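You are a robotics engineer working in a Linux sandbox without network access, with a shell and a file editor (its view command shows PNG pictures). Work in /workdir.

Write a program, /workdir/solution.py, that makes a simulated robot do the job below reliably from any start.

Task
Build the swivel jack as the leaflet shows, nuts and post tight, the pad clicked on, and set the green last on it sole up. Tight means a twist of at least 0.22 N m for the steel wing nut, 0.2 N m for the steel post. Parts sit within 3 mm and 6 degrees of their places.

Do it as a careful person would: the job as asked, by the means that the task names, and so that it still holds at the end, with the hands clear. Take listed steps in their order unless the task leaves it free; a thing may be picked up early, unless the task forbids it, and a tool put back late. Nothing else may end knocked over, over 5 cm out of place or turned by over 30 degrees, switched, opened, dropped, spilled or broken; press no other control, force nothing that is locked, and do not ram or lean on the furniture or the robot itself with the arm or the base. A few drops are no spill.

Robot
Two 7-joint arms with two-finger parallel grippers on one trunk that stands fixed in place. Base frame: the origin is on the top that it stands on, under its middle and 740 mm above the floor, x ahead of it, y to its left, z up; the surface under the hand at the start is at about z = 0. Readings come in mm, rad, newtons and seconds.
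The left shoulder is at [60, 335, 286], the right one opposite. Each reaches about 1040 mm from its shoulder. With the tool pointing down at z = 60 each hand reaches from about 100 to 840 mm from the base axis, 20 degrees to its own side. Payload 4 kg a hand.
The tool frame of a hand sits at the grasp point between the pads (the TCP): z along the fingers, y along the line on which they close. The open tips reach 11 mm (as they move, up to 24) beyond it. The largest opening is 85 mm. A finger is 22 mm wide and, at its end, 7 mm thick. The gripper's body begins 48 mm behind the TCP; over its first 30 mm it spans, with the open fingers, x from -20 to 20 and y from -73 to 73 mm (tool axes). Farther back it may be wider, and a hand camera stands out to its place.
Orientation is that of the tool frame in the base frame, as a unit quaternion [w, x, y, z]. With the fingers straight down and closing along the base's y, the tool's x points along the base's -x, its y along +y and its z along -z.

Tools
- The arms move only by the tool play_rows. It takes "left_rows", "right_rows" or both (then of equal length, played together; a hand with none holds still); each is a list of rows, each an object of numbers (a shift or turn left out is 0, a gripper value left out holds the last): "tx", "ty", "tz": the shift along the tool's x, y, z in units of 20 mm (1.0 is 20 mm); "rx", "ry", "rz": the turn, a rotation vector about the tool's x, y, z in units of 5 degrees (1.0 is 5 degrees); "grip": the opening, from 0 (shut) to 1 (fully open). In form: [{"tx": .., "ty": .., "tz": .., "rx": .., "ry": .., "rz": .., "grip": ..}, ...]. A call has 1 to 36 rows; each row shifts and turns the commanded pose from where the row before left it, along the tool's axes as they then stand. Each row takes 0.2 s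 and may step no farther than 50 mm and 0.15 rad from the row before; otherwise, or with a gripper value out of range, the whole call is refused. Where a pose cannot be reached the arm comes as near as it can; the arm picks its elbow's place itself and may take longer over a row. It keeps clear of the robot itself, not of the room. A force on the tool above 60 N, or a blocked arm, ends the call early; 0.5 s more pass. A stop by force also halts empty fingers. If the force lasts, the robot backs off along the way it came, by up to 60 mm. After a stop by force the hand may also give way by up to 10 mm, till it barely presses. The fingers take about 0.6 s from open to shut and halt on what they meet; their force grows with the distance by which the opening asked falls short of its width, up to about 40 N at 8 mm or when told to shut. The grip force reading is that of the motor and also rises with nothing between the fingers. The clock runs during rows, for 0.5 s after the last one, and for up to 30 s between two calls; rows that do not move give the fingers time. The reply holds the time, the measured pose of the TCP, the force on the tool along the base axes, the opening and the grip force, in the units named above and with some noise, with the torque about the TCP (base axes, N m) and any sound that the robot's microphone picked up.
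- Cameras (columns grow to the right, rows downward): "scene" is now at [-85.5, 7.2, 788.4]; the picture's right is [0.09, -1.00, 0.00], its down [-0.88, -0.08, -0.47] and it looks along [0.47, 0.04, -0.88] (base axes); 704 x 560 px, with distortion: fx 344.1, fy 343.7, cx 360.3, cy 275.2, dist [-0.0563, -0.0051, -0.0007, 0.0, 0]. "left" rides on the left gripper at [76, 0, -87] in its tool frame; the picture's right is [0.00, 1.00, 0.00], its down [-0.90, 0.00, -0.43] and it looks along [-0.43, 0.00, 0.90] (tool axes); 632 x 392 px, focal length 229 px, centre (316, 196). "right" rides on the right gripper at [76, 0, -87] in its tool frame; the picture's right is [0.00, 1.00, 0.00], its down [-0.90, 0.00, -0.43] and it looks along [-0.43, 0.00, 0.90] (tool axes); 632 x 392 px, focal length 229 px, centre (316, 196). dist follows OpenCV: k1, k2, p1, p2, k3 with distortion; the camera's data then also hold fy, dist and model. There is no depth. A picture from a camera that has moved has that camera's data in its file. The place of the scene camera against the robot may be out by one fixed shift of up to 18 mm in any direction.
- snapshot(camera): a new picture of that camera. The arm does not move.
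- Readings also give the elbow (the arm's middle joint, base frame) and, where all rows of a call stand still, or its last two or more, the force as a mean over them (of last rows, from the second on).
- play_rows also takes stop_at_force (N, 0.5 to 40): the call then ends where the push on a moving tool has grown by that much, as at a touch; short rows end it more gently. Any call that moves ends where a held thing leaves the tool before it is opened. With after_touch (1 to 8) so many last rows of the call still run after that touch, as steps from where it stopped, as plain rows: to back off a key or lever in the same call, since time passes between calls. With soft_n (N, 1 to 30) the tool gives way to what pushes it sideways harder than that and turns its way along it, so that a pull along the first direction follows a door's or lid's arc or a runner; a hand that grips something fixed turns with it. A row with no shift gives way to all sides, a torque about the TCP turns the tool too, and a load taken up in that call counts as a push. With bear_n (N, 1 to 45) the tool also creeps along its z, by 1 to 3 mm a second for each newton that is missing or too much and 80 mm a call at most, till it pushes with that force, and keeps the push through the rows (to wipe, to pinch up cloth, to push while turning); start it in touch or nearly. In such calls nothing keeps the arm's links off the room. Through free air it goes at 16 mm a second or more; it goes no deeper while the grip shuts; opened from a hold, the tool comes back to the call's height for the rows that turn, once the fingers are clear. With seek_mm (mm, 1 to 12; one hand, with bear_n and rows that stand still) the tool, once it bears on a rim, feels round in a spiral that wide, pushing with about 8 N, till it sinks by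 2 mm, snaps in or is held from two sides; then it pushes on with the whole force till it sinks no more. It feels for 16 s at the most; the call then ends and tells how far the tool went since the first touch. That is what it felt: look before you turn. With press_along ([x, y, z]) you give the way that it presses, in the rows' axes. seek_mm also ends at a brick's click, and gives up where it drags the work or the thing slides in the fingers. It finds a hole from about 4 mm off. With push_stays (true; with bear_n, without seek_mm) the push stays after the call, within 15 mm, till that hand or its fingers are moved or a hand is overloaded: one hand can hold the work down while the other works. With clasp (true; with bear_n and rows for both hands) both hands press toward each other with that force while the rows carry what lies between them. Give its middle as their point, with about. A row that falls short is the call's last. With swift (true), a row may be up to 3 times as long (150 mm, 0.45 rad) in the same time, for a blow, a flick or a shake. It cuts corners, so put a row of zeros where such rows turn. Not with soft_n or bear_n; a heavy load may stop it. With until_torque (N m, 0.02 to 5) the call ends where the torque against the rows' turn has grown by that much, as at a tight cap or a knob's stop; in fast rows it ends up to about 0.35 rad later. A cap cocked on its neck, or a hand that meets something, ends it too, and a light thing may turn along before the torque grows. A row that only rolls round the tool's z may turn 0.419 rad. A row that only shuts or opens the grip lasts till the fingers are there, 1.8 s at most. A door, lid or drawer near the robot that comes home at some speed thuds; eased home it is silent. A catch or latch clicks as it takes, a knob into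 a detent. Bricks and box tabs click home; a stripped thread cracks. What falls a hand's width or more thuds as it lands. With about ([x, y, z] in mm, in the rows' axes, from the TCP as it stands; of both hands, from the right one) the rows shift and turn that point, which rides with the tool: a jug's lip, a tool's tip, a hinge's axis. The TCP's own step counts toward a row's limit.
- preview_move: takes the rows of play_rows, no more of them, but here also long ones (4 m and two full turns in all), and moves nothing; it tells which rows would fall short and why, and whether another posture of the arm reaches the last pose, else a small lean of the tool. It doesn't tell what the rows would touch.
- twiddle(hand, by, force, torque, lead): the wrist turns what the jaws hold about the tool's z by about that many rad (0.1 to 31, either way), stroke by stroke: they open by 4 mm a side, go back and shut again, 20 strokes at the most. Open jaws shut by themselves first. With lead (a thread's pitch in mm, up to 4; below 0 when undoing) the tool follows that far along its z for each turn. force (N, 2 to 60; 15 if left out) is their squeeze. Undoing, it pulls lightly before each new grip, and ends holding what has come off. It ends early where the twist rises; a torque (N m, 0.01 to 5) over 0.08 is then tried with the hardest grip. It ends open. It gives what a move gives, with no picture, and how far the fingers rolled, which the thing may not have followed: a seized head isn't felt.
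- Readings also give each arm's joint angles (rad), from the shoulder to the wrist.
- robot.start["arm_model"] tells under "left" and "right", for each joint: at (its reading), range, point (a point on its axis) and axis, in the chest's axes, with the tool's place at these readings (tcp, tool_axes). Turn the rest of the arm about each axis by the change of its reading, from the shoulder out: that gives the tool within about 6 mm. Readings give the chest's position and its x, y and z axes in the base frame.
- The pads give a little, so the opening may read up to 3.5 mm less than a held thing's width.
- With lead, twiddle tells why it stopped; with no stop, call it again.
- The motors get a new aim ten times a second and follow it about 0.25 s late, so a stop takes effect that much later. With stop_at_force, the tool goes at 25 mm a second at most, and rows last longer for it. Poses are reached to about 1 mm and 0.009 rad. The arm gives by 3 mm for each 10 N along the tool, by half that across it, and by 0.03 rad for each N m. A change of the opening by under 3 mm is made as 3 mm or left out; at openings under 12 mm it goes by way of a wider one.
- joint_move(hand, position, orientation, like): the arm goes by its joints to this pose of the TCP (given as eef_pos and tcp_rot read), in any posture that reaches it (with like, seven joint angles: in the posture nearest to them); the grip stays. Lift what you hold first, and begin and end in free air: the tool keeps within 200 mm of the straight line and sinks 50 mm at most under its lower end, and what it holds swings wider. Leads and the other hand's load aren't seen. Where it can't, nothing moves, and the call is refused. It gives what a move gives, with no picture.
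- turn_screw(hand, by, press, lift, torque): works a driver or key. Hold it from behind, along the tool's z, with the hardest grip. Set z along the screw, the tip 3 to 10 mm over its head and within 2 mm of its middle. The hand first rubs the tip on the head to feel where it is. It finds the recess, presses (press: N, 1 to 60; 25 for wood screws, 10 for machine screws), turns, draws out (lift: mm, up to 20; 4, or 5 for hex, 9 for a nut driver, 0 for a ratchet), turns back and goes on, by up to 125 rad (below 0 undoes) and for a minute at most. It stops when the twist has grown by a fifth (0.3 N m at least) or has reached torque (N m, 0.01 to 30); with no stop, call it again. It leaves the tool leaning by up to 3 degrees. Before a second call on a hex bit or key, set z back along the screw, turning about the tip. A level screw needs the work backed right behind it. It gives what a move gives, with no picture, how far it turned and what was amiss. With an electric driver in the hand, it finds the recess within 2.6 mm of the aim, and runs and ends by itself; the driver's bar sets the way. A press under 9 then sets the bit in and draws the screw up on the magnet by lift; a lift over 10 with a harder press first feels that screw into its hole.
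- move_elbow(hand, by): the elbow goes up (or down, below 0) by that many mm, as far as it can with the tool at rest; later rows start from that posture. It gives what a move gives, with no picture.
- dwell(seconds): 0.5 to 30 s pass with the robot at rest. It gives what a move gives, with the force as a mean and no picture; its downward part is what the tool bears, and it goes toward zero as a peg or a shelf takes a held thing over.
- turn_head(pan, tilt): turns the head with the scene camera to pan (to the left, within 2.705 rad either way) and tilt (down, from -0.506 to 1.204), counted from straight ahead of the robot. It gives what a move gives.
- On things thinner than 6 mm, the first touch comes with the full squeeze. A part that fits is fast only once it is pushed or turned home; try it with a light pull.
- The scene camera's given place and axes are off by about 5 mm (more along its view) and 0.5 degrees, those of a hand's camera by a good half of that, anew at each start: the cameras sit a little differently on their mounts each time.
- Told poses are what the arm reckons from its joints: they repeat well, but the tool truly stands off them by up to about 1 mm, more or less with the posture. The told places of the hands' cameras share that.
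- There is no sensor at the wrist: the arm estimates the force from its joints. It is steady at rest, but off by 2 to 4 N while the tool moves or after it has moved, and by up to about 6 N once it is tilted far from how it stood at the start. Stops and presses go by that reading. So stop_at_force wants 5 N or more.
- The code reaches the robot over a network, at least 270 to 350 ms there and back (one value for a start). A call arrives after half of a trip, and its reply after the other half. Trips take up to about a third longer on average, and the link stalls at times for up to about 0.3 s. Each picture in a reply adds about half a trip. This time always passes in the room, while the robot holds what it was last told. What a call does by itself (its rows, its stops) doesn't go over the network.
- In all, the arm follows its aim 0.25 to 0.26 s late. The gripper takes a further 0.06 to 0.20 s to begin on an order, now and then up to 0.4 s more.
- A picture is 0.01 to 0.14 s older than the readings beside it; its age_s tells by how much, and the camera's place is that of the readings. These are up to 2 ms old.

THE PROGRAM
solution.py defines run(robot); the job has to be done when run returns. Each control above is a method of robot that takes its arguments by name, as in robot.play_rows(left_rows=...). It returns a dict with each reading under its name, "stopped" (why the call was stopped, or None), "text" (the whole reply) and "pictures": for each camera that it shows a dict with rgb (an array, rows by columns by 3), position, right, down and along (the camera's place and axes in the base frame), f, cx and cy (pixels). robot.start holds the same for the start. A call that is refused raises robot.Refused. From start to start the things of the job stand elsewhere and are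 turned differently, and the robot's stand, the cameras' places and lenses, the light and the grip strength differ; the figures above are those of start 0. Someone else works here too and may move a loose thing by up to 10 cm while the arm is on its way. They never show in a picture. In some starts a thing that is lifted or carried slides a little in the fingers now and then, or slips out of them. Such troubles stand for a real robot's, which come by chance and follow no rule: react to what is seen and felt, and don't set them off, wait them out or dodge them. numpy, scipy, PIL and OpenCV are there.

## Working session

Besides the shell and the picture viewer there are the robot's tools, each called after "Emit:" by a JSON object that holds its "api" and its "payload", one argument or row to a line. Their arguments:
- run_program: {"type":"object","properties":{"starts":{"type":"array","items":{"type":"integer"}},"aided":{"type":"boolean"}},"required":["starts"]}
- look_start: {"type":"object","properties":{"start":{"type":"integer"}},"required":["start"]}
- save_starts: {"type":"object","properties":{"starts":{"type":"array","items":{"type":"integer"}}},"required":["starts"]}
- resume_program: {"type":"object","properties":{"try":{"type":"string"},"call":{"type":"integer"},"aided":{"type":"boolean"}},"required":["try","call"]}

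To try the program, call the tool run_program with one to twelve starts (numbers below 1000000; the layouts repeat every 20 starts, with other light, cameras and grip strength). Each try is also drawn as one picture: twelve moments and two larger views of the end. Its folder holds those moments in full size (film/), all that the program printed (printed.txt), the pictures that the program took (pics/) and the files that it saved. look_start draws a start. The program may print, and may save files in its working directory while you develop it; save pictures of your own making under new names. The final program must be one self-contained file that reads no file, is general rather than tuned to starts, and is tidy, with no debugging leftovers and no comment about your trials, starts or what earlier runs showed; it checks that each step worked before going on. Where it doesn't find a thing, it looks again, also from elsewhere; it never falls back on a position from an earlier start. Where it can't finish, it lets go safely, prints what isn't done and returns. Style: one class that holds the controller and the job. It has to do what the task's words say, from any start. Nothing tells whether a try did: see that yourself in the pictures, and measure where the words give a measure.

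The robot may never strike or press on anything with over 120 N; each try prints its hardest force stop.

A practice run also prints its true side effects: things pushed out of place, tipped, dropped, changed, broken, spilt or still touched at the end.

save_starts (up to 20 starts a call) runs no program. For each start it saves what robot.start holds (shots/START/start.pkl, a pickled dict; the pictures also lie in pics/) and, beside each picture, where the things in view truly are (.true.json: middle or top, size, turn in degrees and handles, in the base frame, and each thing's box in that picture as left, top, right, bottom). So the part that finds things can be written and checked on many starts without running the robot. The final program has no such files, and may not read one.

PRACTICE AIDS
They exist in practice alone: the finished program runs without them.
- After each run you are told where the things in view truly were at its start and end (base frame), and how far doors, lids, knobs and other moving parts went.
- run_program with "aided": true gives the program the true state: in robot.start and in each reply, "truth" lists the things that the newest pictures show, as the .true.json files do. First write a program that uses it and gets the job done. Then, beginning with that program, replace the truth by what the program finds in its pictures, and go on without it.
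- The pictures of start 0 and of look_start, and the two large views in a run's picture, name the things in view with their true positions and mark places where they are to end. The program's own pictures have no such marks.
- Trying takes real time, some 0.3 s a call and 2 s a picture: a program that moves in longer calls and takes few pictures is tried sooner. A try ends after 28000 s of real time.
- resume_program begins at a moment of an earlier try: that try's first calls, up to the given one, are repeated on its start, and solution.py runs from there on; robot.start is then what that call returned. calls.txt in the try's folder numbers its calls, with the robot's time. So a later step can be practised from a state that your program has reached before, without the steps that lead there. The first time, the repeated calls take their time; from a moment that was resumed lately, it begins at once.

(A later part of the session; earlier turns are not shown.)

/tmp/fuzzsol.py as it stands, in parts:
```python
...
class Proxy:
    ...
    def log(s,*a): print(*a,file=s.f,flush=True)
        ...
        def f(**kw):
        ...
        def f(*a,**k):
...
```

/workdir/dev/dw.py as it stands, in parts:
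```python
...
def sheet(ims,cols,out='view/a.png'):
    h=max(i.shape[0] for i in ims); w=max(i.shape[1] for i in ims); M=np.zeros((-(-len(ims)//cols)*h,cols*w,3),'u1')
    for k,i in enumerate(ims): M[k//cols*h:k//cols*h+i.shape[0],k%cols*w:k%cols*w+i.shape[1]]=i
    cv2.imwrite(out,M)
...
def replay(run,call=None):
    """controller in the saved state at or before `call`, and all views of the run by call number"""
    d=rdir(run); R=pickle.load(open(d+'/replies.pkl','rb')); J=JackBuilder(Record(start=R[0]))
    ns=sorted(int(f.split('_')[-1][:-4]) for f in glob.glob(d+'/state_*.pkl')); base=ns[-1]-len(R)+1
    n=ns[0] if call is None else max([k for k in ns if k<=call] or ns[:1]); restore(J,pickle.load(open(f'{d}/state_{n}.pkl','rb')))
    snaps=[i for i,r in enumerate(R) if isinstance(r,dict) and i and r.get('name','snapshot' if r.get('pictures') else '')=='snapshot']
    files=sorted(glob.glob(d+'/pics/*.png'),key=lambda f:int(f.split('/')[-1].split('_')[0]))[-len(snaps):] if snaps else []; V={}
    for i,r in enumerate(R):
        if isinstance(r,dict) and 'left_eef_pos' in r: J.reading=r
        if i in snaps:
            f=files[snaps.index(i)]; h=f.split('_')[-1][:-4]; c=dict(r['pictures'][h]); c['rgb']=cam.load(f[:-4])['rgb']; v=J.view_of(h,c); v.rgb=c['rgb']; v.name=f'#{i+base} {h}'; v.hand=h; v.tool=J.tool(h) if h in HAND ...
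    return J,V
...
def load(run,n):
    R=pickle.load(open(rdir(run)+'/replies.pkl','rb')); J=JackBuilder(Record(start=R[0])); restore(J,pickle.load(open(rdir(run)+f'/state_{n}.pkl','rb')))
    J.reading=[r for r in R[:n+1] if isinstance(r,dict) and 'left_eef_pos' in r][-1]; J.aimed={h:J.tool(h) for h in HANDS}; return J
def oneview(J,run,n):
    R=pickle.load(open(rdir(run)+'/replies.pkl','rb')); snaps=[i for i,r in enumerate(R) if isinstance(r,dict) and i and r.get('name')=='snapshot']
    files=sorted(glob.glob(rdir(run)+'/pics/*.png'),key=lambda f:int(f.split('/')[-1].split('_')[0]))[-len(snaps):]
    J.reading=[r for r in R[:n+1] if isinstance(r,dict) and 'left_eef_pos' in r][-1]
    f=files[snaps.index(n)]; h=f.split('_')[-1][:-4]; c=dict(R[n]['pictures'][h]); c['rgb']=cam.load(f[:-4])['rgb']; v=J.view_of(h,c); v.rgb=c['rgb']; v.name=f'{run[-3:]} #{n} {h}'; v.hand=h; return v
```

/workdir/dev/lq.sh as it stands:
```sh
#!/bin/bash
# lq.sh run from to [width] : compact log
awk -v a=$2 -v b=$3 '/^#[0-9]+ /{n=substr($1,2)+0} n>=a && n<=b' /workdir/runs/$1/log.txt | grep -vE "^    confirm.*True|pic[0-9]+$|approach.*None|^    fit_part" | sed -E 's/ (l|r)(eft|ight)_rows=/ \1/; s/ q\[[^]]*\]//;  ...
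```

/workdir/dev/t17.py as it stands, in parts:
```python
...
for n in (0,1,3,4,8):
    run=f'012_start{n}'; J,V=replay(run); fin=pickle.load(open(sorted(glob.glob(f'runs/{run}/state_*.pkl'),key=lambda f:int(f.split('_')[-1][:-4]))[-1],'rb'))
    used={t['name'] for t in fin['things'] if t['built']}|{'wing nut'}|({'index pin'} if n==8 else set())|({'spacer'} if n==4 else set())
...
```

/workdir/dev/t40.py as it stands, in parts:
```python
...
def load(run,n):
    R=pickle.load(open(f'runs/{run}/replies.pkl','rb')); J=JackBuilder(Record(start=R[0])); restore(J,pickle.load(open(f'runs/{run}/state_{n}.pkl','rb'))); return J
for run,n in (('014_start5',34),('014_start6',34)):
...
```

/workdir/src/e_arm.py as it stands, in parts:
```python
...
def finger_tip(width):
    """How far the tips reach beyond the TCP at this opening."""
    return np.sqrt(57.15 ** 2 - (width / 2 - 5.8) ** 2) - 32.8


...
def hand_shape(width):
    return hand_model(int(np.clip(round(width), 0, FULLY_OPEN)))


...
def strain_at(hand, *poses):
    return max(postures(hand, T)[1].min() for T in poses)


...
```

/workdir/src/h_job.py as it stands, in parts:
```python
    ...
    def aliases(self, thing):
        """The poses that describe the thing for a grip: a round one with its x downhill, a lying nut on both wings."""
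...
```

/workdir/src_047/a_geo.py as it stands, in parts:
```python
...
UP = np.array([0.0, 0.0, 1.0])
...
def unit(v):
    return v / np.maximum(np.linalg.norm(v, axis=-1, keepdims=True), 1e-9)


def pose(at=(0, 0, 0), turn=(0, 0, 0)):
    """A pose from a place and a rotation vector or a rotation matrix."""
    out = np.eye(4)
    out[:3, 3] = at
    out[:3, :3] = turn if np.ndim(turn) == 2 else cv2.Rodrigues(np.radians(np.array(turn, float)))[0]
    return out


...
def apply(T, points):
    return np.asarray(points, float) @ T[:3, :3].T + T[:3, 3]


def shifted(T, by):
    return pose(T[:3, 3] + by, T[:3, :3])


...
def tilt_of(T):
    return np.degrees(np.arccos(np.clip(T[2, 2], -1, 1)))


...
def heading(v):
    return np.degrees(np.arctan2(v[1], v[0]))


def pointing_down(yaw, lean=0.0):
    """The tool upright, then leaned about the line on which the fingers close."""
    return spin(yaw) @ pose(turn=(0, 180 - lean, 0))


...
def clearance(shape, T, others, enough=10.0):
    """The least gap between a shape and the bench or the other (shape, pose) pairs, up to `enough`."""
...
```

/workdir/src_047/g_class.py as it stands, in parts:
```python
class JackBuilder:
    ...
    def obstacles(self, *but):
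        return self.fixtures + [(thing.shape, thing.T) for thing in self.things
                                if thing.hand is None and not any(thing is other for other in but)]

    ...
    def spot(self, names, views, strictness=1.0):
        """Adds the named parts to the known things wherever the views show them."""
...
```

```bash
cd /workdir; awk '/^#[0-9]+ /{n=$1} /^    (approach|take |shift|press_wings|set_down|held|spot|confirm|put_down|draw_out|screw_on|regard)|=====/{print n,$0}' runs/047_start208/log.txt | sed -n '/fit_part washer/,$p' | sed -e 's/  */ /g' -e 's/\[ /[/g' | grep -i "wing nut\|=====\|set_down\|put_down" | cut -c1-175 | head -130
```

```text
#105 ===== fit_part washer done at call 105 t 197.2
#131 ===== fit_part washer done at call 131 t 239.1
#131 approach <wing nut [185.9 -161. 20.2 5.3 -124.8 -124.8] s0.54> . -> None 
#131 approach <wing nut [185.9 -161. 20.2 5.3 -124.8 -124.8] s0.54> . -> None 
#131 approach <wing nut [185.9 -161. 20.2 5.3 -124.8 -124.8] s0.54> . -> None 
#136 confirm <wing nut [181.5 -161.4 20.2 1.4 -126.6 -126.6] s0.31> . -> True by [-4.4 -0.4 -0. ]
#140 press_wings right <wing nut [181.4 -156.2 23.9 1.7 -154.5 -91. ] s0.31> -> True 
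#143 confirm <wing nut [185.5 -156.1 24.2 5.5 -154.8 -87.6] s0.52> . -> True by [4.1 0.1 0.2]
#143 approach <wing nut [185.5 -156.1 24.2 5.5 -154.8 -87.6] s0.52> . -> <plan right c6.8 at[184.4 -139.9 38.2] lean90 slant31 open56> 
#147 held wing nut w38.0 in_hand [4.2 0.2 20. ] seems [0.9 -0. -1.2] turn 1.1
#148 take <wing nut [185.5 -156.1 24.2 5.5 -154.8 -87.6] s0.52> <plan right c6.8 at[184.4 -139.9 38.2] lean90 slant31 open56> -> True 
#152 set_down right . [366.2 -134.3 33.7 -32.9 -122.9 -16.7] -> True 
#158 confirm <wing nut [356.4 -129.2 12. 0. -0. 59.7] s0.39> . -> True by [6.7 -4.1 0. ]
#164 approach <wing nut [356.4 -129.2 12. 0. -0. 59.7] s0.39> . -> <plan right c0.9 at[356.4 -129.2 40.3] lean0 slant0 open56> 
#167 held wing nut w37.7 in_hand [0.5 0.1 17.6] seems [0.5 -0. -0.8] turn -1.0
#168 take <wing nut [356.4 -129.2 12. 0. -0. 59.7] s0.39> <plan right c0.9 at[356.4 -129.2 40.3] lean0 slant0 open56> -> True 
#171 regard wing nut still [0.3 -0.3 -0.7] turn -0.3 sup 0.51
#237 ===== fit_part wing nut done at call 237 t 472.6
#237 approach <wing nut [113.8 -5.9 8.3 80.8 47.1 47.1] s0.50> . -> None 
#237 approach <wing nut [113.8 -5.9 8.3 80.8 47.1 47.1] s0.50> . -> None 
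#237 approach <wing nut [113.8 -5.9 8.3 80.8 47.1 47.1] s0.50> . -> None 
#240 confirm <wing nut [113.8 -5.9 8.3 80.7 47.3 47.3] s0.47> . -> True by [0. 0. 0.]
#240 press_wings right <wing nut [113.8 -5.9 8.3 80.7 47.3 47.3] s0.47> -> False 
#240 approach <wing nut [113.8 -5.9 8.3 80.7 47.3 47.3] s0.47> . -> None 
#240 approach <wing nut [113.8 -5.9 8.3 80.7 47.3 47.3] s0.47> . -> None 
#243 spot -> None <wing nut [113.8 -6.3 8.2 80.6 47.5 47.5] s0.56>
#243 approach <wing nut [113.8 -6.3 8.2 80.6 47.5 47.5] s0.56> . -> None 
#243 approach <wing nut [113.8 -6.3 8.2 80.6 47.5 47.5] s0.56> . -> None 
#243 approach <wing nut [113.8 -6.3 8.2 80.6 47.5 47.5] s0.56> . -> None 
#246 confirm <wing nut [113.8 -6. 8.3 80.8 47.1 47.1] s0.44> . -> True by [0. 0.3 0. ]
#246 press_wings right <wing nut [113.8 -6. 8.3 80.8 47.1 47.1] s0.44> -> False 
#246 approach <wing nut [113.8 -6. 8.3 80.8 47.1 47.1] s0.44> . -> None 
#246 approach <wing nut [113.8 -6. 8.3 80.8 47.1 47.1] s0.44> . -> None 
#253 held wing nut w11.9 in_hand [10.7 -1.5 16.2] seems [0.5 0.1 0.2] turn -0.7
#259 put_down left -> None 
#259 shift <wing nut [194.7 -151.8 20.2 80.8 47.1 47.1] s0.44> -> None 
#264 spot -> None <wing nut [215.4 -151.7 20.2 84. -32.4 -3.3] s0.51>
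#264 approach <wing nut [215.4 -151.7 20.2 84. -32.4 -3.3] s0.51> . -> None 
#264 approach <wing nut [215.4 -151.7 20.2 84. -32.4 -3.3] s0.51> . -> None 
#264 approach <wing nut [215.4 -151.7 20.2 84. -32.4 -3.3] s0.51> . -> None 
#264 approach <wing nut [215.4 -151.7 20.2 84. -32.4 -3.3] s0.51> . -> None 
#267 confirm <wing nut [215.5 -151.8 20.2 83.9 -32.7 -3.7] s0.47> . -> True by [0.2 -0.1 0. ]
#267 press_wings right <wing nut [215.5 -151.8 20.2 83.9 -32.7 -3.7] s0.47> -> False 
#267 approach <wing nut [215.5 -151.8 20.2 83.9 -32.7 -3.7] s0.47> . -> None 
#318 spot -> None <last [454.1 506. 11.9 0. -0. 61.7] s0.31> <swivel arm [449.3 116.9 11.9 0. -0. 115.5] s0.43> <saddle [472.7 -221.2 12. 0. 0. -1.7] s0.39> <pad [359.6 -224.1
#318 approach <wing nut [215.4 -151.7 20.2 83.9 -32.6 -3.5] s0.53> . -> None 
#318 approach <wing nut [215.4 -151.7 20.2 83.9 -32.6 -3.5] s0.53> . -> None 
#318 approach <wing nut [215.4 -151.7 20.2 83.9 -32.6 -3.5] s0.53> . -> None 
#318 approach <wing nut [215.4 -151.7 20.2 83.9 -32.6 -3.5] s0.53> . -> None 
#321 confirm <wing nut [215.6 -151.9 20.2 83.8 -32.8 -3.7] s0.50> . -> True by [0.2 -0.1 -0. ]
#321 press_wings right <wing nut [215.6 -151.9 20.2 83.8 -32.8 -3.7] s0.50> -> False 
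#321 approach <wing nut [215.6 -151.9 20.2 83.8 -32.8 -3.7] s0.50> . -> None 
#328 held wing nut w20.3 in_hand [0.7 -0.5 16.5] seems [0.4 1.5 0.8] turn -3.3
#334 put_down left -> None 
#334 shift <wing nut [209.7 -148. 20.2 83.8 -32.8 -3.7] s0.50> -> None 
#339 spot -> None <wing nut [211.5 -150.3 20.2 81. -39.8 -11.3] s0.52>
#339 approach <wing nut [211.5 -150.3 20.2 81. -39.8 -11.3] s0.52> . -> None 
#339 approach <wing nut [211.5 -150.3 20.2 81. -39.8 -11.3] s0.52> . -> None 
#339 approach <wing nut [211.5 -150.3 20.2 81. -39.8 -11.3] s0.52> . -> None 
#339 approach <wing nut [211.5 -150.3 20.2 81. -39.8 -11.3] s0.52> . -> None 
#342 confirm <wing nut [211.4 -150.5 20.2 81. -39.6 -11.1] s0.49> . -> True by [-0. -0.2 0. ]
#342 press_wings right <wing nut [211.4 -150.5 20.2 81. -39.6 -11.1] s0.49> -> False 
#342 approach <wing nut [211.4 -150.5 20.2 81. -39.6 -11.1] s0.49> . -> None 
#345 spot -> None <wing nut [211.4 -150.5 20.2 80.8 -40. -11.5] s0.55>
#345 approach <wing nut [211.4 -150.5 20.2 80.8 -40. -11.5] s0.55> . -> None 
#345 approach <wing nut [211.4 -150.5 20.2 80.8 -40. -11.5] s0.55> . -> None 
#345 approach <wing nut [211.4 -150.5 20.2 80.8 -40. -11.5] s0.55> . -> None 
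#345 approach <wing nut [211.4 -150.5 20.2 80.8 -40. -11.5] s0.55> . -> None 
#348 confirm <wing nut [211.3 -150.4 20.2 81. -39.6 -11.1] s0.48> . -> True by [-0.1 0.1 0. ]
#348 press_wings right <wing nut [211.3 -150.4 20.2 81. -39.6 -11.1] s0.48> -> False 
#348 approach <wing nut [211.3 -150.4 20.2 81. -39.6 -11.1] s0.48> . -> None 
#355 held wing nut w20.0 in_hand [0.2 0.5 19.2] seems [0.1 -1.2 -0.2] turn -1.7
#361 put_down left -> None 
#361 shift <wing nut [210.2 -148.1 20.2 81. -39.6 -11.1] s0.48> -> None 
#406 spot -> None <last [454. 506. 11.9 0. -0.1 61.7] s0.30> <swivel arm [449.2 117.1 11.9 0. -0. 115.5] s0.44> <saddle [472.3 -222.2 12. 0. 0. 5.1] s0.36> <pad [359.5 -224.3 
#406 approach <wing nut [209.6 -149.2 20.2 81.8 -37.9 -9.2] s0.51> . -> None 
#406 approach <wing nut [209.6 -149.2 20.2 81.8 -37.9 -9.2] s0.51> . -> None 
#406 approach <wing nut [209.6 -149.2 20.2 81.8 -37.9 -9.2] s0.51> . -> None 
#406 approach <wing nut [209.6 -149.2 20.2 81.8 -37.9 -9.2] s0.51> . -> None 
#409 confirm <wing nut [209.8 -149.3 20.2 81.7 -38. -9.4] s0.50> . -> True by [0.2 -0.1 -0. ]
#409 press_wings right <wing nut [209.8 -149.3 20.2 81.7 -38. -9.4] s0.50> -> False 
#409 approach <wing nut [209.8 -149.3 20.2 81.7 -38. -9.4] s0.50> . -> None 
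#412 spot -> None <wing nut [209.8 -149.1 20.2 81.8 -37.8 -9.1] s0.53>
#412 approach <wing nut [209.8 -149.1 20.2 81.8 -37.8 -9.1] s0.53> . -> None 
#412 approach <wing nut [209.8 -149.1 20.2 81.8 -37.8 -9.1] s0.53> . -> None 
#412 approach <wing nut [209.8 -149.1 20.2 81.8 -37.8 -9.1] s0.53> . -> None 
#412 approach <wing nut [209.8 -149.1 20.2 81.8 -37.8 -9.1] s0.53> . -> None 
#415 confirm <wing nut [210. -149.1 20.2 81.7 -38. -9.4] s0.47> . -> True by [0.2 -0. 0. ]
#415 press_wings right <wing nut [210. -149.1 20.2 81.7 -38. -9.4] s0.47> -> False 
#415 approach <wing nut [210. -149.1 20.2 81.7 -38. -9.4] s0.47> . -> None 
#422 held wing nut w20.3 in_hand [-1.1 0.2 17.5] seems [0.6 -0.5 -1.8] turn -2.7
#430 put_down left -> None 
#430 shift <wing nut [210.2 -147.1 20.2 81.7 -38. -9.3] s0.47> -> None 
#435 spot -> None <wing nut [211.8 -153.9 20.2 82.2 -36.9 -8.1] s0.51>
#435 approach <wing nut [211.8 -153.9 20.2 82.2 -36.9 -8.1] s0.51> . -> None 
#435 approach <wing nut [211.8 -153.9 20.2 82.2 -36.9 -8.1] s0.51> . -> None 
#435 approach <wing nut [211.8 -153.9 20.2 82.2 -36.9 -8.1] s0.51> . -> None 
#435 approach <wing nut [211.8 -153.9 20.2 82.2 -36.9 -8.1] s0.51> . -> None 
#438 confirm <wing nut [212. -153.9 20.2 82.1 -37.2 -8.5] s0.46> . -> True by [0.2 0.1 0. ]
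#438 press_wings right <wing nut [212. -153.9 20.2 82.1 -37.2 -8.5] s0.46> -> False 
#438 approach <wing nut [212. -153.9 20.2 82.1 -37.2 -8.5] s0.46> . -> None 
#485 spot -> None <last [454. 505.8 11.9 0. -0. 61.6] s0.37> <swivel arm [449.4 117.1 11.9 0. -0. 115.5] s0.44> <saddle [472.4 -222.2 12. 0. 0. -2.1] s0.37> <pad [359.4 -224.4
#485 approach <wing nut [211.7 -154.1 20.2 82.2 -37. -8.2] s0.50> . -> None 
#485 approach <wing nut [211.7 -154.1 20.2 82.2 -37. -8.2] s0.50> . -> None 
#485 approach <wing nut [211.7 -154.1 20.2 82.2 -37. -8.2] s0.50> . -> None 
#485 approach <wing nut [211.7 -154.1 20.2 82.2 -37. -8.2] s0.50> . -> None 
#488 confirm <wing nut [211.9 -154.1 20.2 82.1 -37.2 -8.5] s0.48> . -> True by [0.2 0. -0. ]
#488 press_wings right <wing nut [211.9 -154.1 20.2 82.1 -37.2 -8.5] s0.48> -> False 
#488 approach <wing nut [211.9 -154.1 20.2 82.1 -37.2 -8.5] s0.48> . -> None 
#493 held wing nut w20.3 in_hand [1.3 0. 18. ] seems [1.1 0.5 -2. ] turn 0.3
#499 put_down right -> None 
#499 shift <wing nut [210. -147.4 20.2 82.1 -37.2 -8.4] s0.48> -> None 
#502 spot -> None <wing nut [209.9 -147.8 20.2 82.1 -37. -8.3] s0.51>
#502 approach <wing nut [209.9 -147.8 20.2 82.1 -37. -8.3] s0.51> . -> None 
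#502 approach <wing nut [209.9 -147.8 20.2 82.1 -37. -8.3] s0.51> . -> None 
#502 approach <wing nut [209.9 -147.8 20.2 82.1 -37. -8.3] s0.51> . -> None 
#502 approach <wing nut [209.9 -147.8 20.2 82.1 -37. -8.3] s0.51> . -> None 
#505 confirm <wing nut [210. -147.7 20.2 82.1 -37.2 -8.5] s0.47> . -> True by [0.1 0.1 0. ]
#505 press_wings right <wing nut [210. -147.7 20.2 82.1 -37.2 -8.5] s0.47> -> False 
#505 approach <wing nut [210. -147.7 20.2 82.1 -37.2 -8.5] s0.47> . -> None 
#508 spot -> None <wing nut [209.8 -147.4 20.2 82.1 -37.1 -8.3] s0.53>
#508 approach <wing nut [209.8 -147.4 20.2 82.1 -37.1 -8.3] s0.53> . -> None 
#508 approach <wing nut [209.8 -147.4 20.2 82.1 -37.1 -8.3] s0.53> . -> None 
#508 approach <wing nut [209.8 -147.4 20.2 82.1 -37.1 -8.3] s0.53> . -> None 
#508 approach <wing nut [209.8 -147.4 20.2 82.1 -37.1 -8.3] s0.53> . -> None 
#511 confirm <wing nut [209.7 -147.7 20.2 82. -37.5 -8.8] s0.49> . -> True by [-0.1 -0.3 0. ]
#511 press_wings right <wing nut [209.7 -147.7 20.2 82. -37.5 -8.8] s0.49> -> False 
#511 approach <wing nut [209.7 -147.7 20.2 82. -37.5 -8.8] s0.49> . -> None 
#516 held wing nut w9.9 in_hand [-7.6 -1.3 20.3] seems [-0.5 -1. 3.4] turn -0.5
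#522 put_down right -> None 
```

```bash
cd /workdir; grep -h "press_wings" runs/04[2467]_*/log.txt | sed -e 's/  */ /g' -e 's/\[ /[/g' | awk '{print $NF}' | sort | uniq -c; cat > /tmp/t.py <<'EOF'
exec(open('/workdir/dev/dw.py').read())
import re
seen=set()
for d in sorted(glob.glob('runs/04[2467]_*')):
    run=d.split('/')[-1]; n=0
    sts=sorted(int(f.split('_')[-1][:-4]) for f in glob.glob(f'{d}/state_*.pkl'))
    for l in open(d+'/log.txt'):
        m=re.match(r'#(\d+) ',l)
        if m: n=int(m[1])
        m=re.match(r'\s+press_wings (\w+) <wing nut \[(.*?)\].*-> (\w+)',l)
        if m:
            v=np.array(m[2].split(),float); key=(run,*(v[:2]/20).round())
            if key in seen: continue
            seen.add(key)
            J=load(run,max(k for k in sts if k<=n)); nut=min((t for t in J.things if t.name=='wing nut' and not t.built),key=lambda t:np.linalg.norm(t.T[:3,3]-v[:3]),default=None)
            if nut is None: continue
            nut.T=pose(v[:3],v[3:]); T=J.aliases(nut)[0]; outward=unit(T[:3,2]*(1,1,0)); spot=apply(T,(0,1.8,17))+11*outward+finger_tip(22)*UP
            out=[]
            for turn in (0,180):
                end=shifted(pointing_down(heading(outward)+turn),spot); O=J.obstacles(nut)
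                c=[clearance(hand_shape(22),end,[o],3) for o in O]; k=int(np.argmin(c))
                out.append(f"{c[k]:.1f}@{k if k<6 else [t.name for t in J.things if t.T is O[k][1]]} s{strain_at(m[1],end):.1f}")
            print(run[-3:],n,m[3],v[:3].round(),f'tilt {tilt_of(nut.T):.0f} roll {np.degrees(np.arcsin(nut.T[2,0])):.0f} out {heading(outward):.0f} tipz {spot[2]-finger_tip(22):.1f}',out)
EOF
python3 /tmp/t.py
```

```text
     55 False
     77 True
150 218 True [232. -84.  24.] tilt 119 roll 0 out -59 tipz 17.2 ['3.0@0 s0.2', '3.0@0 s0.0']
150 249 True [325.  30.  24.] tilt 119 roll -0 out 146 tipz 17.2 ['3.0@0 s0.0', '3.0@0 s0.0']
151 128 True [240.  -8.  24.] tilt 119 roll -0 out -89 tipz 17.1 ['3.0@0 s0.1', '3.0@0 s0.0']
151 240 True [207.  32.  24.] tilt 119 roll 0 out 46 tipz 17.1 ['3.0@0 s0.1', '3.0@0 s0.0']
152 156 True [160.  -7.  12.] tilt 119 roll 0 out 34 tipz 5.3 ['2.3@0 s0.0', '3.0@0 s0.0']
152 255 False [281. -51.  20.] tilt 90 roll -19 out 98 tipz 17.3 ["-3.5@['bed'] s0.0", "-3.5@['bed'] s0.1"]
152 303 True [ 289. -159.   24.] tilt 119 roll -0 out 102 tipz 17.2 ['3.0@0 s0.0', '3.0@0 s0.1']
153 138 True [ 185. -100.   12.] tilt 119 roll 0 out 171 tipz 5.3 ['3.0@0 s0.0', '3.0@0 s0.0']
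153 160 True [ 235. -132.   24.] tilt 119 roll 0 out 172 tipz 17.4 ['3.0@0 s0.0', '3.0@0 s0.0']
154 136 True [122.  79.  12.] tilt 119 roll 0 out -18 tipz 5.3 ['3.0@0 s0.2', '3.0@0 s0.2']
154 271 True [361. -18.  24.] tilt 119 roll 0 out 168 tipz 17.4 ['3.0@0 s0.0', '3.0@0 s0.0']
155 138 True [ 332. -196.   24.] tilt 119 roll 0 out 174 tipz 17.5 ['3.0@0 s0.0', '3.0@0 s0.0']
155 240 True [ 220. -171.   24.] tilt 119 roll -0 out -16 tipz 17.4 ['3.0@0 s0.0', '3.0@0 s0.0']
156 174 True [ 338. -266.   24.] tilt 119 roll -0 out -80 tipz 17.1 ['3.0@0 s0.1', '3.0@0 s0.1']
156 298 True [ 189. -149.   12.] tilt 119 roll -0 out 143 tipz 5.3 ['3.0@0 s0.0', '3.0@0 s0.0']
157 140 True [270. -79.  24.] tilt 119 roll 0 out 65 tipz 17.3 ['3.0@0 s0.0', '3.0@0 s0.0']
158 142 False [186. -66.   8.] tilt 90 roll 0 out 2 tipz 5.4 ['-5.2@1 s0.0', '-5.2@1 s0.0']
158 155 True [ 379. -260.   24.] tilt 119 roll 0 out 7 tipz 17.4 ['3.0@0 s0.1', '3.0@0 s0.0']
158 302 True [249. -97.  24.] tilt 119 roll 0 out -0 tipz 17.4 ['3.0@0 s0.0', '3.0@0 s0.0']
159 150 False [161.  47.   8.] tilt 90 roll -0 out -158 tipz 5.3 ['-14.8@0 s0.0', '-34.5@0 s0.0']
159 232 True [ 265. -140.   24.] tilt 119 roll 0 out 90 tipz 17.2 ['3.0@0 s0.0', '3.0@0 s0.1']
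165 155 True [203. -64.  24.] tilt 119 roll -0 out 58 tipz 17.3 ['3.0@0 s0.0', '3.0@0 s0.0']
165 289 True [ 238. -112.   24.] tilt 119 roll -0 out 93 tipz 17.3 ['3.0@0 s0.0', '3.0@0 s0.0']
166 143 True [ 343. -270.   24.] tilt 119 roll 0 out -148 tipz 17.2 ['3.0@0 s0.2', '3.0@0 s0.3']
167 143 True [264. -53.  24.] tilt 119 roll -0 out -54 tipz 17.1 ['3.0@0 s0.1', '3.0@0 s0.0']
167 244 True [ 162. -126.   12.] tilt 119 roll 0 out 158 tipz 5.3 ['3.0@0 s0.0', '3.0@0 s0.0']
168 143 True [ 182. -155.   24.] tilt 119 roll -0 out 92 tipz 17.3 ['3.0@0 sinf', '3.0@0 sinf']
168 248 False [114.  -5.   8.] tilt 90 roll 0 out -29 tipz 5.3 ['-33.3@0 s0.0', '-9.2@0 s0.0']
168 300 True [ 209. -158.   24.] tilt 119 roll -0 out -96 tipz 17.3 ['3.0@0 s0.1', '3.0@0 s0.0']
169 144 True [ 277. -252.   24.] tilt 119 roll 0 out 99 tipz 17.3 ['3.0@0 sinf', '3.0@0 sinf']
169 250 True [ 314. -314.   24.] tilt 119 roll 0 out 114 tipz 17.2 ['3.0@0 s0.4', '3.0@0 s0.4']
170 227 True [236. -92.  24.] tilt 119 roll -0 out 149 tipz 17.2 ['3.0@0 s0.0', '3.0@0 s0.0']
170 337 True [324.  37.  24.] tilt 119 roll -0 out -59 tipz 17.2 ['3.0@0 s0.1', '3.0@0 s0.0']
172 162 False [280. -52.  20.] tilt 90 roll -19 out 97 tipz 17.3 ["-3.4@['bed'] s0.0", "-3.4@['bed'] s0.1"]
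172 175 True [160.  -8.  12.] tilt 119 roll -0 out 34 tipz 5.3 ['2.9@0 s0.0', '3.0@0 s0.0']
172 320 True [ 290. -161.   24.] tilt 119 roll 0 out 105 tipz 17.2 ['3.0@0 s0.0', '3.0@0 s0.2']
176 146 True [ 336. -267.   24.] tilt 119 roll 0 out -76 tipz 17.1 ['3.0@0 s0.1', '3.0@0 s0.1']
176 256 True [ 189. -149.   12.] tilt 119 roll 0 out 142 tipz 5.3 ['3.0@0 s0.0', '3.0@0 s0.0']
178 142 False [187. -67.   8.] tilt 90 roll 0 out 1 tipz 5.4 ['-5.4@1 s0.0', '-5.4@1 s0.0']
178 155 True [ 379. -260.   24.] tilt 119 roll 0 out 7 tipz 17.2 ['3.0@0 s0.1', '3.0@0 s0.0']
178 293 True [251. -99.  24.] tilt 119 roll -0 out 2 tipz 17.2 ['3.0@0 s0.0', '3.0@0 s0.0']
180 144 True [ 344. -335.   24.] tilt 119 roll 0 out 144 tipz 17.3 ['3.0@0 s1.3', '3.0@0 s1.3']
180 251 True [ 182. -105.   24.] tilt 119 roll -0 out 83 tipz 17.3 ['3.0@0 s0.0', '3.0@0 s0.1']
181 137 True [ 285. -163.   24.] tilt 119 roll 0 out -62 tipz 17.3 ['3.0@0 s0.1', '3.0@0 s0.1']
181 240 True [309.   2.  24.] tilt 119 roll 0 out -91 tipz 17.3 ['3.0@0 s0.0', '3.0@0 s0.0']
183 139 True [ 231. -156.   24.] tilt 119 roll 0 out 6 tipz 17.3 ['3.0@0 s0.0', '3.0@0 s0.0']
183 166 True [227. -92.  24.] tilt 119 roll -0 out -73 tipz 17.2 ['3.0@0 s0.3', '3.0@0 s0.0']
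184 191 True [275. -92.  24.] tilt 119 roll -0 out 76 tipz 17.3 ['3.0@0 s0.0', '3.0@0 s0.0']
184 301 True [233. -26.  24.] tilt 119 roll 0 out -129 tipz 17.3 ['3.0@0 s0.0', '3.0@0 s0.0']
187 136 True [264. -53.  24.] tilt 119 roll 0 out -53 tipz 17.4 ['3.0@0 s0.1', '3.0@0 s0.0']
187 237 True [ 162. -126.   12.] tilt 119 roll 0 out 158 tipz 5.3 ['3.0@0 s0.0', '3.0@0 s0.0']
189 144 True [ 280. -252.   24.] tilt 119 roll 0 out 101 tipz 17.2 ['3.0@0 sinf', '3.0@0 sinf']
189 249 True [ 315. -315.   24.] tilt 119 roll -0 out 114 tipz 17.2 ['3.0@0 s0.4', '3.0@0 s0.4']
191 131 True [238.  -7.  24.] tilt 119 roll -0 out -88 tipz 17.3 ['3.0@0 s0.1', '3.0@0 s0.0']
191 237 True [207.  32.  24.] tilt 119 roll 0 out 44 tipz 17.3 ['3.0@0 s0.1', '3.0@0 s0.0']
196 142 True [ 338. -267.   24.] tilt 119 roll 0 out -80 tipz 17.4 ['3.0@0 s0.1', '3.0@0 s0.1']
196 165 True [ 189. -149.   12.] tilt 119 roll -0 out 142 tipz 5.3 ['3.0@0 s0.0', '3.0@0 s0.0']
197 138 True [271. -79.  24.] tilt 119 roll -0 out 65 tipz 17.2 ['3.0@0 s0.0', '3.0@0 s0.0']
199 168 False [160.  47.   8.] tilt 90 roll 0 out -158 tipz 5.4 ['-15.0@0 s0.0', '-33.8@0 s0.0']
200 138 True [ 346. -337.   24.] tilt 119 roll -0 out 144 tipz 17.3 ['3.0@0 s1.3', '3.0@0 s1.3']
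200 240 True [ 183. -106.   24.] tilt 119 roll 0 out 86 tipz 17.3 ['3.0@0 s0.0', '3.0@0 s0.1']
202 138 True [ 280. -158.   24.] tilt 119 roll 0 out -33 tipz 17.2 ['3.0@0 s0.0', '3.0@0 s0.0']
202 162 True [322. -67.  24.] tilt 119 roll -0 out -17 tipz 17.2 ['3.0@0 s0.0', '3.0@0 s0.0']
205 148 True [203. -64.  24.] tilt 119 roll 0 out 58 tipz 17.3 ['3.0@0 s0.0', '3.0@0 s0.0']
205 282 True [ 238. -113.   24.] tilt 119 roll -0 out 94 tipz 17.3 ['3.0@0 s0.0', '3.0@0 s0.0']
206 146 True [ 344. -270.   24.] tilt 119 roll 0 out -147 tipz 17.4 ['3.0@0 s0.2', '3.0@0 s0.3']
208 140 True [ 181. -156.   24.] tilt 119 roll 0 out 91 tipz 17.2 ['3.0@0 sinf', '3.0@0 sinf']
208 240 False [114.  -6.   8.] tilt 90 roll 0 out -29 tipz 5.4 ['-33.6@0 s0.0', '-9.4@0 s0.0']
208 267 False [ 216. -152.   20.] tilt 90 roll 19 out -114 tipz 17.3 ['3.0@0 sinf', '3.0@0 sinf']
208 409 False [ 210. -149.   20.] tilt 90 roll 19 out -121 tipz 17.3 ['3.0@0 sinf', '3.0@0 sinf']
208 579 False [ 209. -152.   20.] tilt 90 roll 19 out -119 tipz 17.3 ['3.0@0 sinf', '3.0@0 sinf']
210 477 True [232. -85.  24.] tilt 119 roll 0 out -53 tipz 17.2 ['3.0@0 s0.1', '3.0@0 s0.0']
210 592 True [329.  30.  24.] tilt 119 roll -0 out 150 tipz 17.2 ['3.0@0 s0.0', '3.0@0 s0.1']
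213 138 True [ 235. -128.   24.] tilt 119 roll -0 out 174 tipz 17.3 ['3.0@0 s0.0', '3.0@0 s0.0']
213 160 True [ 185. -100.   12.] tilt 119 roll 0 out 171 tipz 5.3 ['3.0@0 s0.0', '3.0@0 s0.0']
214 136 True [122.  79.  12.] tilt 119 roll 0 out -18 tipz 5.3 ['3.0@0 s0.1', '3.0@0 s0.1']
214 264 True [361. -19.  24.] tilt 119 roll 0 out 168 tipz 17.2 ['3.0@0 s0.0', '3.0@0 s0.0']
215 138 True [ 220. -171.   24.] tilt 119 roll 0 out -17 tipz 17.2 ['3.0@0 s0.0', '3.0@0 s0.0']
215 160 True [ 333. -196.   24.] tilt 119 roll -0 out 174 tipz 17.2 ['3.0@0 s0.0', '3.0@0 s0.0']
217 138 True [270. -79.  24.] tilt 119 roll -0 out 65 tipz 17.2 ['3.0@0 s0.0', '3.0@0 s0.0']
219 148 False [160.  47.   8.] tilt 90 roll -0 out -158 tipz 5.4 ['-15.1@0 s0.0', '-34.0@0 s0.0']
219 244 True [ 266. -141.   24.] tilt 119 roll 0 out 92 tipz 17.3 ['3.0@0 s0.0', '3.0@0 s0.1']
219 365 True [236. -13.  24.] tilt 119 roll -0 out -146 tipz 17.3 ['3.0@0 s0.0', '3.0@0 s0.0']
```

```bash
cd /workdir; dev/lq.sh 047_start210 108 140 140 | cut -c1-150; grep "^#26[6-9] \|^#27[0-4] " runs/047_start210/log.txt | cut -c1-330;  awk '/^#[0-9]+ /{n=$1} /^    (approach|take |shift|spot|put_down|draw_out|screw_on|perch|rescue)|=====/{print n,$0}' runs/047_start210/log.txt | sed -e 's/  */ /g' -e 's/\[ /[/g' | awk '{k=substr($1,2)+0} k>134 && k<380' | cut -c1-175
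```

```text
#110 t208 l12 p[269.2,585.7,106.6] F[0.1,-0.5,0.5] Mz-0.01 w85.1 
 pinpoint moved [0.2 0.1 -0. ] share(tool) [-0.3 -0.5 -0.1] sup0.55
 approach <washer [273.7 586.2 20. 1.9] s0.42> . -> <plan left c3.1 at[270.9 585.8 41.3] lean12 slant12 open40> 
#111 t212 l15 sf=9 p[271.0,585.2,40.7] F[0.1,0.2,1.8] Mz0.11 w40.3 
#112 t213 l1 p[270.9,585.2,41.0] F[0.1,0.0,2.2] Mz0.11 w22.0 
 held washer w22.0 in_hand [-0.7 -0.4 19. ] seems [-0.6 -0. 0.6] turn -0.3
#114 t216 l8 sf=14 p[270.7,585.5,81.2] F[0.7,-1.2,-1.8] Mz-0.15 w22.0 
 take -> True 
#116 t220 l17 p[306.9,284.8,105.0] F[0.4,0.6,1.1] Mz0.01 w22.0 
 regard washer still [-0.8 0.5 1.8] turn -0.0 sup 0.36
 refit_bed [-0.4 -1. -0.2] yaw0.31 sup0.49 True
 refit thread [-0.1 -0.1 -0. ] sup0.34
#119 t230 l36 p[309.1,280.0,104.9] F[0.0,-0.7,0.8] Mz0.07 w20.3 
#122 t239 l36 p[307.6,285.5,103.7] F[-0.4,-0.6,2.6] Mz-0.04 w20.0 
 pinpoint moved [-0.2 -0.4 -0. ] share(tool) [0.9 -0.1 0.2] sup0.36
#123 t240 l3 p[307.0,285.3,71.1] F[0.0,-0.3,0.5] Mz0.06 w20.0 
#124 t242 l7 sf=6 p[306.9,285.1,62.0] F[0.6,0.2,3.3] Mz0.01 w20.0 
 lower h=7.2 of 13 off(tool) [1.7 0.2]
 start_in left . [307.2 285.2 54.8 84.2 -147. 8.8] -> True 
#125 t244 l1 p[306.6,285.3,60.8] F[-0.2,0.1,1.6] Mz0.08 w30.8 
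#126 t246 l3 p[306.4,284.8,113.1] F[0.1,0.8,-1.3] Mz-0.17 w31.1 
 refit_bed [0. 0.2 0.1] yaw0.03 sup0.48 True
 refit washer [0. 0.1 0. ] sup0.09
#128 t249 move_elbow hand=left by=89.29298596360621 p[307.3,285.4,113.4] F[0.0,-0.4,-0.2] Mz-0.23 w30.8 
#130 t251 l2 p[337.2,336.8,136.0] F[0.1,-0.6,0.9] Mz0.06 w85.1 
 refit_bed [-0.9 0.9 -0. ] yaw-0.06 sup0.49 True
 refit washer [-0. 0.1 -0. ] sup0.06
 seated <washer [305.1 283.4 34.1 -120.2] s0.42> left [305.9 282.2 34.1 -120.2] -> False 
#133 t254 l2 p[306.8,284.7,108.8] F[-0.1,0.8,0.9] Mz0.01 w39.6 
 refit_bed [0.1 -0.5 -0.1] yaw-0.05 sup0.47 True
 perch left <washer [305.1 283.4 34.1 -120.2] s0.42> . -> None 
 rescue left <washer [305.1 283.4 34.1 -120.2] s0.42> . -> False 
#136 t260 l23 p[292.9,270.5,162.0] F[0.9,0.3,-0.8] Mz-0.33 w84.8 
#139 t264 l13 p[293.7,152.8,84.7] F[-0.9,1.4,-0.8] Mz-0.08 w84.8 
#266 t518 c1 move_elbow hand=left by=128.60228702614552 p[286.0, 150.3, 165.1] F[-0.8, 0.2, -1.7] M[-0.06, -0.16, 0.02] w84.8 g0.1 q[1.0, 0.5, 0.4, 1.9, -0.1, 1.3, 0.2] 
#268 t523 c0  left_rows=17 p[204.6, 135.3, 156.0] F[0.8, 0.1, 0.0] M[-0.05, -0.01, -0.03] w84.8 g0.0 q[2.0, 0.3, 0.9, 2.3, 0.2, 0.8, -2.1] 
#269 c0 pic69
#271 t532 c0  left_rows=30 p[242.4, 312.8, 149.6] F[1.6, -0.7, 1.6] M[-0.01, 0.02, -0.35] w84.8 g0.1 q[1.7, -2.1, 0.7, 2.4, 0.8, 1.7, 0.4] the left upper arm leant on something, up to 51 N hardest press of base, trunk or arm so far: 46 N stops so far: 1 stopped in row 30 (left hand): the arm was blocked (upper arm on something o
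#273 t540 c0  left_rows=35 p[428.4, 743.5, 330.6] F[-0.8, 0.4, -1.1] M[-0.24, -0.44, -0.18] w84.8 g0.1 q[1.2, -0.7, 1.5, 1.9, 1.3, 0.9, -1.0] hardest press of base, trunk or arm so far: 46 N stops so far: 1
#274 t546 c0 joint_move hand=left p[427.8, 743.7, 330.0] F[-0.6, 0.3, -0.1] M[-0.24, -0.4, 0.04] w84.8 g0.1 q[-0.8, 0.2, 0.0, 1.9, -0.0, 0.4, 0.0] hardest press of base, trunk or arm so far: 46 N stops so far: 1
#230 spot -> None <washer [35.1 -479.4 0. -0. 0. -1.3] s0.20>
#233 approach <washer [35.1 -479.4 0. -0. 0. -1.3] s0.20> . -> None 
#333 spot -> None <washer [317.1 303.3 29. -24.8 15.3 -2.7] s0.15>
#344 put_down left -> None 
#344 shift <washer [237.6 -87. 12. -0. 0. -2.7] s0.15> -> None 
#350 spot -> None <washer [236.8 -86.4 12. 0. -0. 0.9] s0.37>
#359 approach <washer [236.9 -86.6 12. 0. -0. 1.7] s0.43> . -> <plan right c4.1 at[237.1 -86.6 36.4] lean0 slant0 open40> 
#363 take <washer [236.9 -86.6 12. 0. -0. 1.7] s0.43> <plan right c4.1 at[237.1 -86.6 36.4] lean0 slant0 open40> -> True 
```

```bash
cd /workdir; dev/lq.sh 047_start210 668 706 150 | cut -c1-160; cat > /tmp/t.py <<'EOF'
exec(open('/workdir/dev/dw.py').read())
run='047_start210'; sts=sorted(int(f.split('_')[-1][:-4]) for f in glob.glob(f'runs/{run}/state_*.pkl')); print(sts)
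J=load(run,sts[3]); R=pickle.load(open(f'runs/{run}/replies.pkl','rb')); snaps=[i for i,r in enumerate(R) if isinstance(r,dict) and r.get('name')=='snapshot' and 110<i<150]; print(snaps)
ims=[]
for n in snaps[:12]:
    v=oneview(J,run,n); im=cv2.resize(v.rgb[:,:,::-1],None,fx=.75,fy=.75); cv2.putText(im,str(n),(3,15),0,.5,(0,255,255)); ims.append(im)
sheet(ims,3)
EOF
python3 /tmp/t.py
```

```text
#669 t1381 l8 ut=0.7 p[305.3,282.5,73.6] F[-0.6,-0.2,1.1] Mz0.01 w38.0 hardest press of base,trunk or arm so far: 46 N stops so far: 1
#670 t1384 l10 p[305.6,283.1,73.2] F[0.1,0.2,0.0] Mz-0.02 w45.5 hardest press of base,trunk or arm so far: 46 N stops so far: 1
#671 t1386 l1 p[304.9,283.0,73.5] F[0.1,0.5,-0.3] Mz-0.02 w38.0 hardest press of base,trunk or arm so far: 46 N stops so far: 1
#673 t1395 l36 ut=0.4 p[305.0,282.2,72.9] F[1.3,-3.0,0.7] Mz0.07 w38.0 hardest press of base,trunk or arm so far: 46 N stops so far: 1
#674 t1399 l10 p[304.4,282.8,73.6] F[0.7,0.5,0.3] Mz-0.04 w45.5 hardest press of base,trunk or arm so far: 46 N stops so far: 1
#675 t1400 l1 p[304.7,282.6,73.8] F[0.3,0.4,0.1] Mz0.0 w38.0 hardest press of base,trunk or arm so far: 46 N stops so far: 1
#677 t1408 l36 ut=0.4 p[305.2,282.6,73.2] F[-0.1,-0.4,0.2] Mz-0.04 w38.0 hardest press of base,trunk or arm so far: 46 N stops so far: 1
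#678 t1412 l10 p[305.0,282.3,74.1] F[0.6,0.4,-0.1] Mz0.12 w45.5 hardest press of base,trunk or arm so far: 46 N stops so far: 1
#679 t1414 l1 p[305.0,282.6,74.3] F[-0.7,0.7,0.7] Mz0.12 w38.0 hardest press of base,trunk or arm so far: 46 N stops so far: 1
#681 t1422 l36 ut=0.4 p[305.3,282.7,73.8] F[-1.1,0.9,3.3] Mz0.43 w38.0 hardest press of base,trunk or arm so far: 46 N stops so far: 1
#682 t1426 l10 p[305.0,282.7,73.7] F[0.4,0.0,0.1] Mz0.06 w45.5 hardest press of base,trunk or arm so far: 46 N stops so far: 1
#683 t1427 l1 p[305.0,282.8,73.8] F[1.1,0.4,-0.4] Mz0.05 w38.0 hardest press of base,trunk or arm so far: 46 N stops so far: 1
#685 t1436 l36 ut=0.4 p[300.6,282.9,74.1] F[0.4,-0.5,0.2] Mz0.24 w5.9 hardest press of base,trunk or arm so far: 46 N stops so far: 1 r27 TORQUE
#686 t1438 l1 p[300.9,282.8,74.3] F[0.8,-1.4,0.4] Mz0.05 w46.8 hardest press of base,trunk or arm so far: 46 N stops so far: 1
#687 t1439 l3 p[299.9,282.6,124.4] F[1.0,-0.4,-1.2] Mz-0.18 w46.8 hardest press of base,trunk or arm so far: 46 N stops so far: 1
 tighten left . 0 -> False 
 screw_on left . [305.2 283.1 66. -143. -109.3 0. ] -> False 
#688 t1441 l5 sf=14 p[301.3,282.6,148.6] F[0.6,0.1,-0.6] Mz-0.14 w46.8 hardest press of base,trunk or arm so far: 46 N stops so far: 1
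#690 t1445 l17 p[305.1,282.3,115.6] F[1.3,0.0,0.7] Mz0.07 w56.0 hardest press of base,trunk or arm so far: 46 N stops so far: 1
 refit_bed [0.2 0.5 -0. ] yaw0.04 sup0.48 True
 perch left <wing nut [300.4 283.8 33.9 35.4] s0.31> . -> [304.8 283. 37.9 -0.7 0.1 -36.7] 
#693 t1448 l3 p[304.9,282.8,113.7] F[-0.4,0.6,1.0] Mz0.02 w56.0 hardest press of base,trunk or arm so far: 46 N stops so far: 1
#694 t1450 l9 sf=9 p[305.3,282.7,73.9] F[-0.8,-0.2,1.2] Mz0.14 w56.0 hardest press of base,trunk or arm so far: 46 N stops so far: 1
#695 t1452 l1 p[305.3,282.8,74.3] F[0.9,-0.2,1.0] Mz0.08 w38.0 hardest press of base,trunk or arm so far: 46 N stops so far: 1
 held wing nut w38.0 in_hand [0. 0. 18.] seems [-0.4 -0.6 1. ] turn -4.9
#698 t1454 l1 p[305.3,282.8,74.3] F[2.2,0.0,-3.6] Mz0.22 w38.0 hardest press of base,trunk or arm so far: 46 N stops so far: 1
#699 t1455 l1 p[305.2,282.8,74.3] F[1.6,0.7,-10.0] Mz0.28 w38.0 hardest press of base,trunk or arm so far: 46 N stops so far: 1
#700 t1456 l1 p[305.2,282.8,74.4] F[-0.6,0.6,1.3] Mz0.03 w38.0 hardest press of base,trunk or arm so far: 46 N stops so far: 1
 holds_fast left -> True 
#701 t1458 l36 ut=0.4 p[305.2,282.8,74.4] F[0.6,0.4,1.8] Mz-0.32 w38.0 hardest press of base,trunk or arm so far: 46 N stops so far: 1 r3 TORQUE
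#702 t1459 l2 p[305.4,283.0,74.4] F[-0.1,-1.3,1.7] Mz0.78 w38.0 hardest press of base,trunk or arm so far: 46 N stops so far: 1
#703 t1460 l1 p[305.5,283.0,74.4] F[0.4,-0.8,1.4] Mz0.16 w46.8 hardest press of base,trunk or arm so far: 46 N stops so far: 1
 twist left -> 0.62 
 tighten left . 180 -> True 
 screw_on left . [304.9 283. 66.2 160.9 80.7 0. ] -> True 
#704 t1461 l1 p[305.4,283.0,74.4] F[0.6,-0.7,1.3] Mz0.16 w46.8 hardest press of base,trunk or arm so far: 46 N stops so far: 1
#705 t1462 l3 p[305.1,283.0,121.5] F[0.5,0.2,0.9] Mz-0.12 w46.8 hardest press of base,trunk or arm so far: 46 N stops so far: 1
 refit_bed [-0.3 0.4 0.1] yaw0.05 sup0.41 True
 refit wing nut [0.2 -0.1 -0. ] sup0.29
 seated <wing nut [304.8 283.3 37.9 135.7] s0.31> left [304.9 283. 37.9 135.5] -> True 
 rescue left <wing nut [304.8 283.3 37.9 135.7] s0.31> . -> True 
===== fit_part wing nut done at call 706 t 1462.3
[47, 63, 79, 101, 388, 582, 706, 723, 762, 778, 811, 885, 912, 928, 944, 960, 976, 1009, 1058, 1061]
[113, 117, 120, 127, 131, 134, 137, 140, 143, 146, 149]
```

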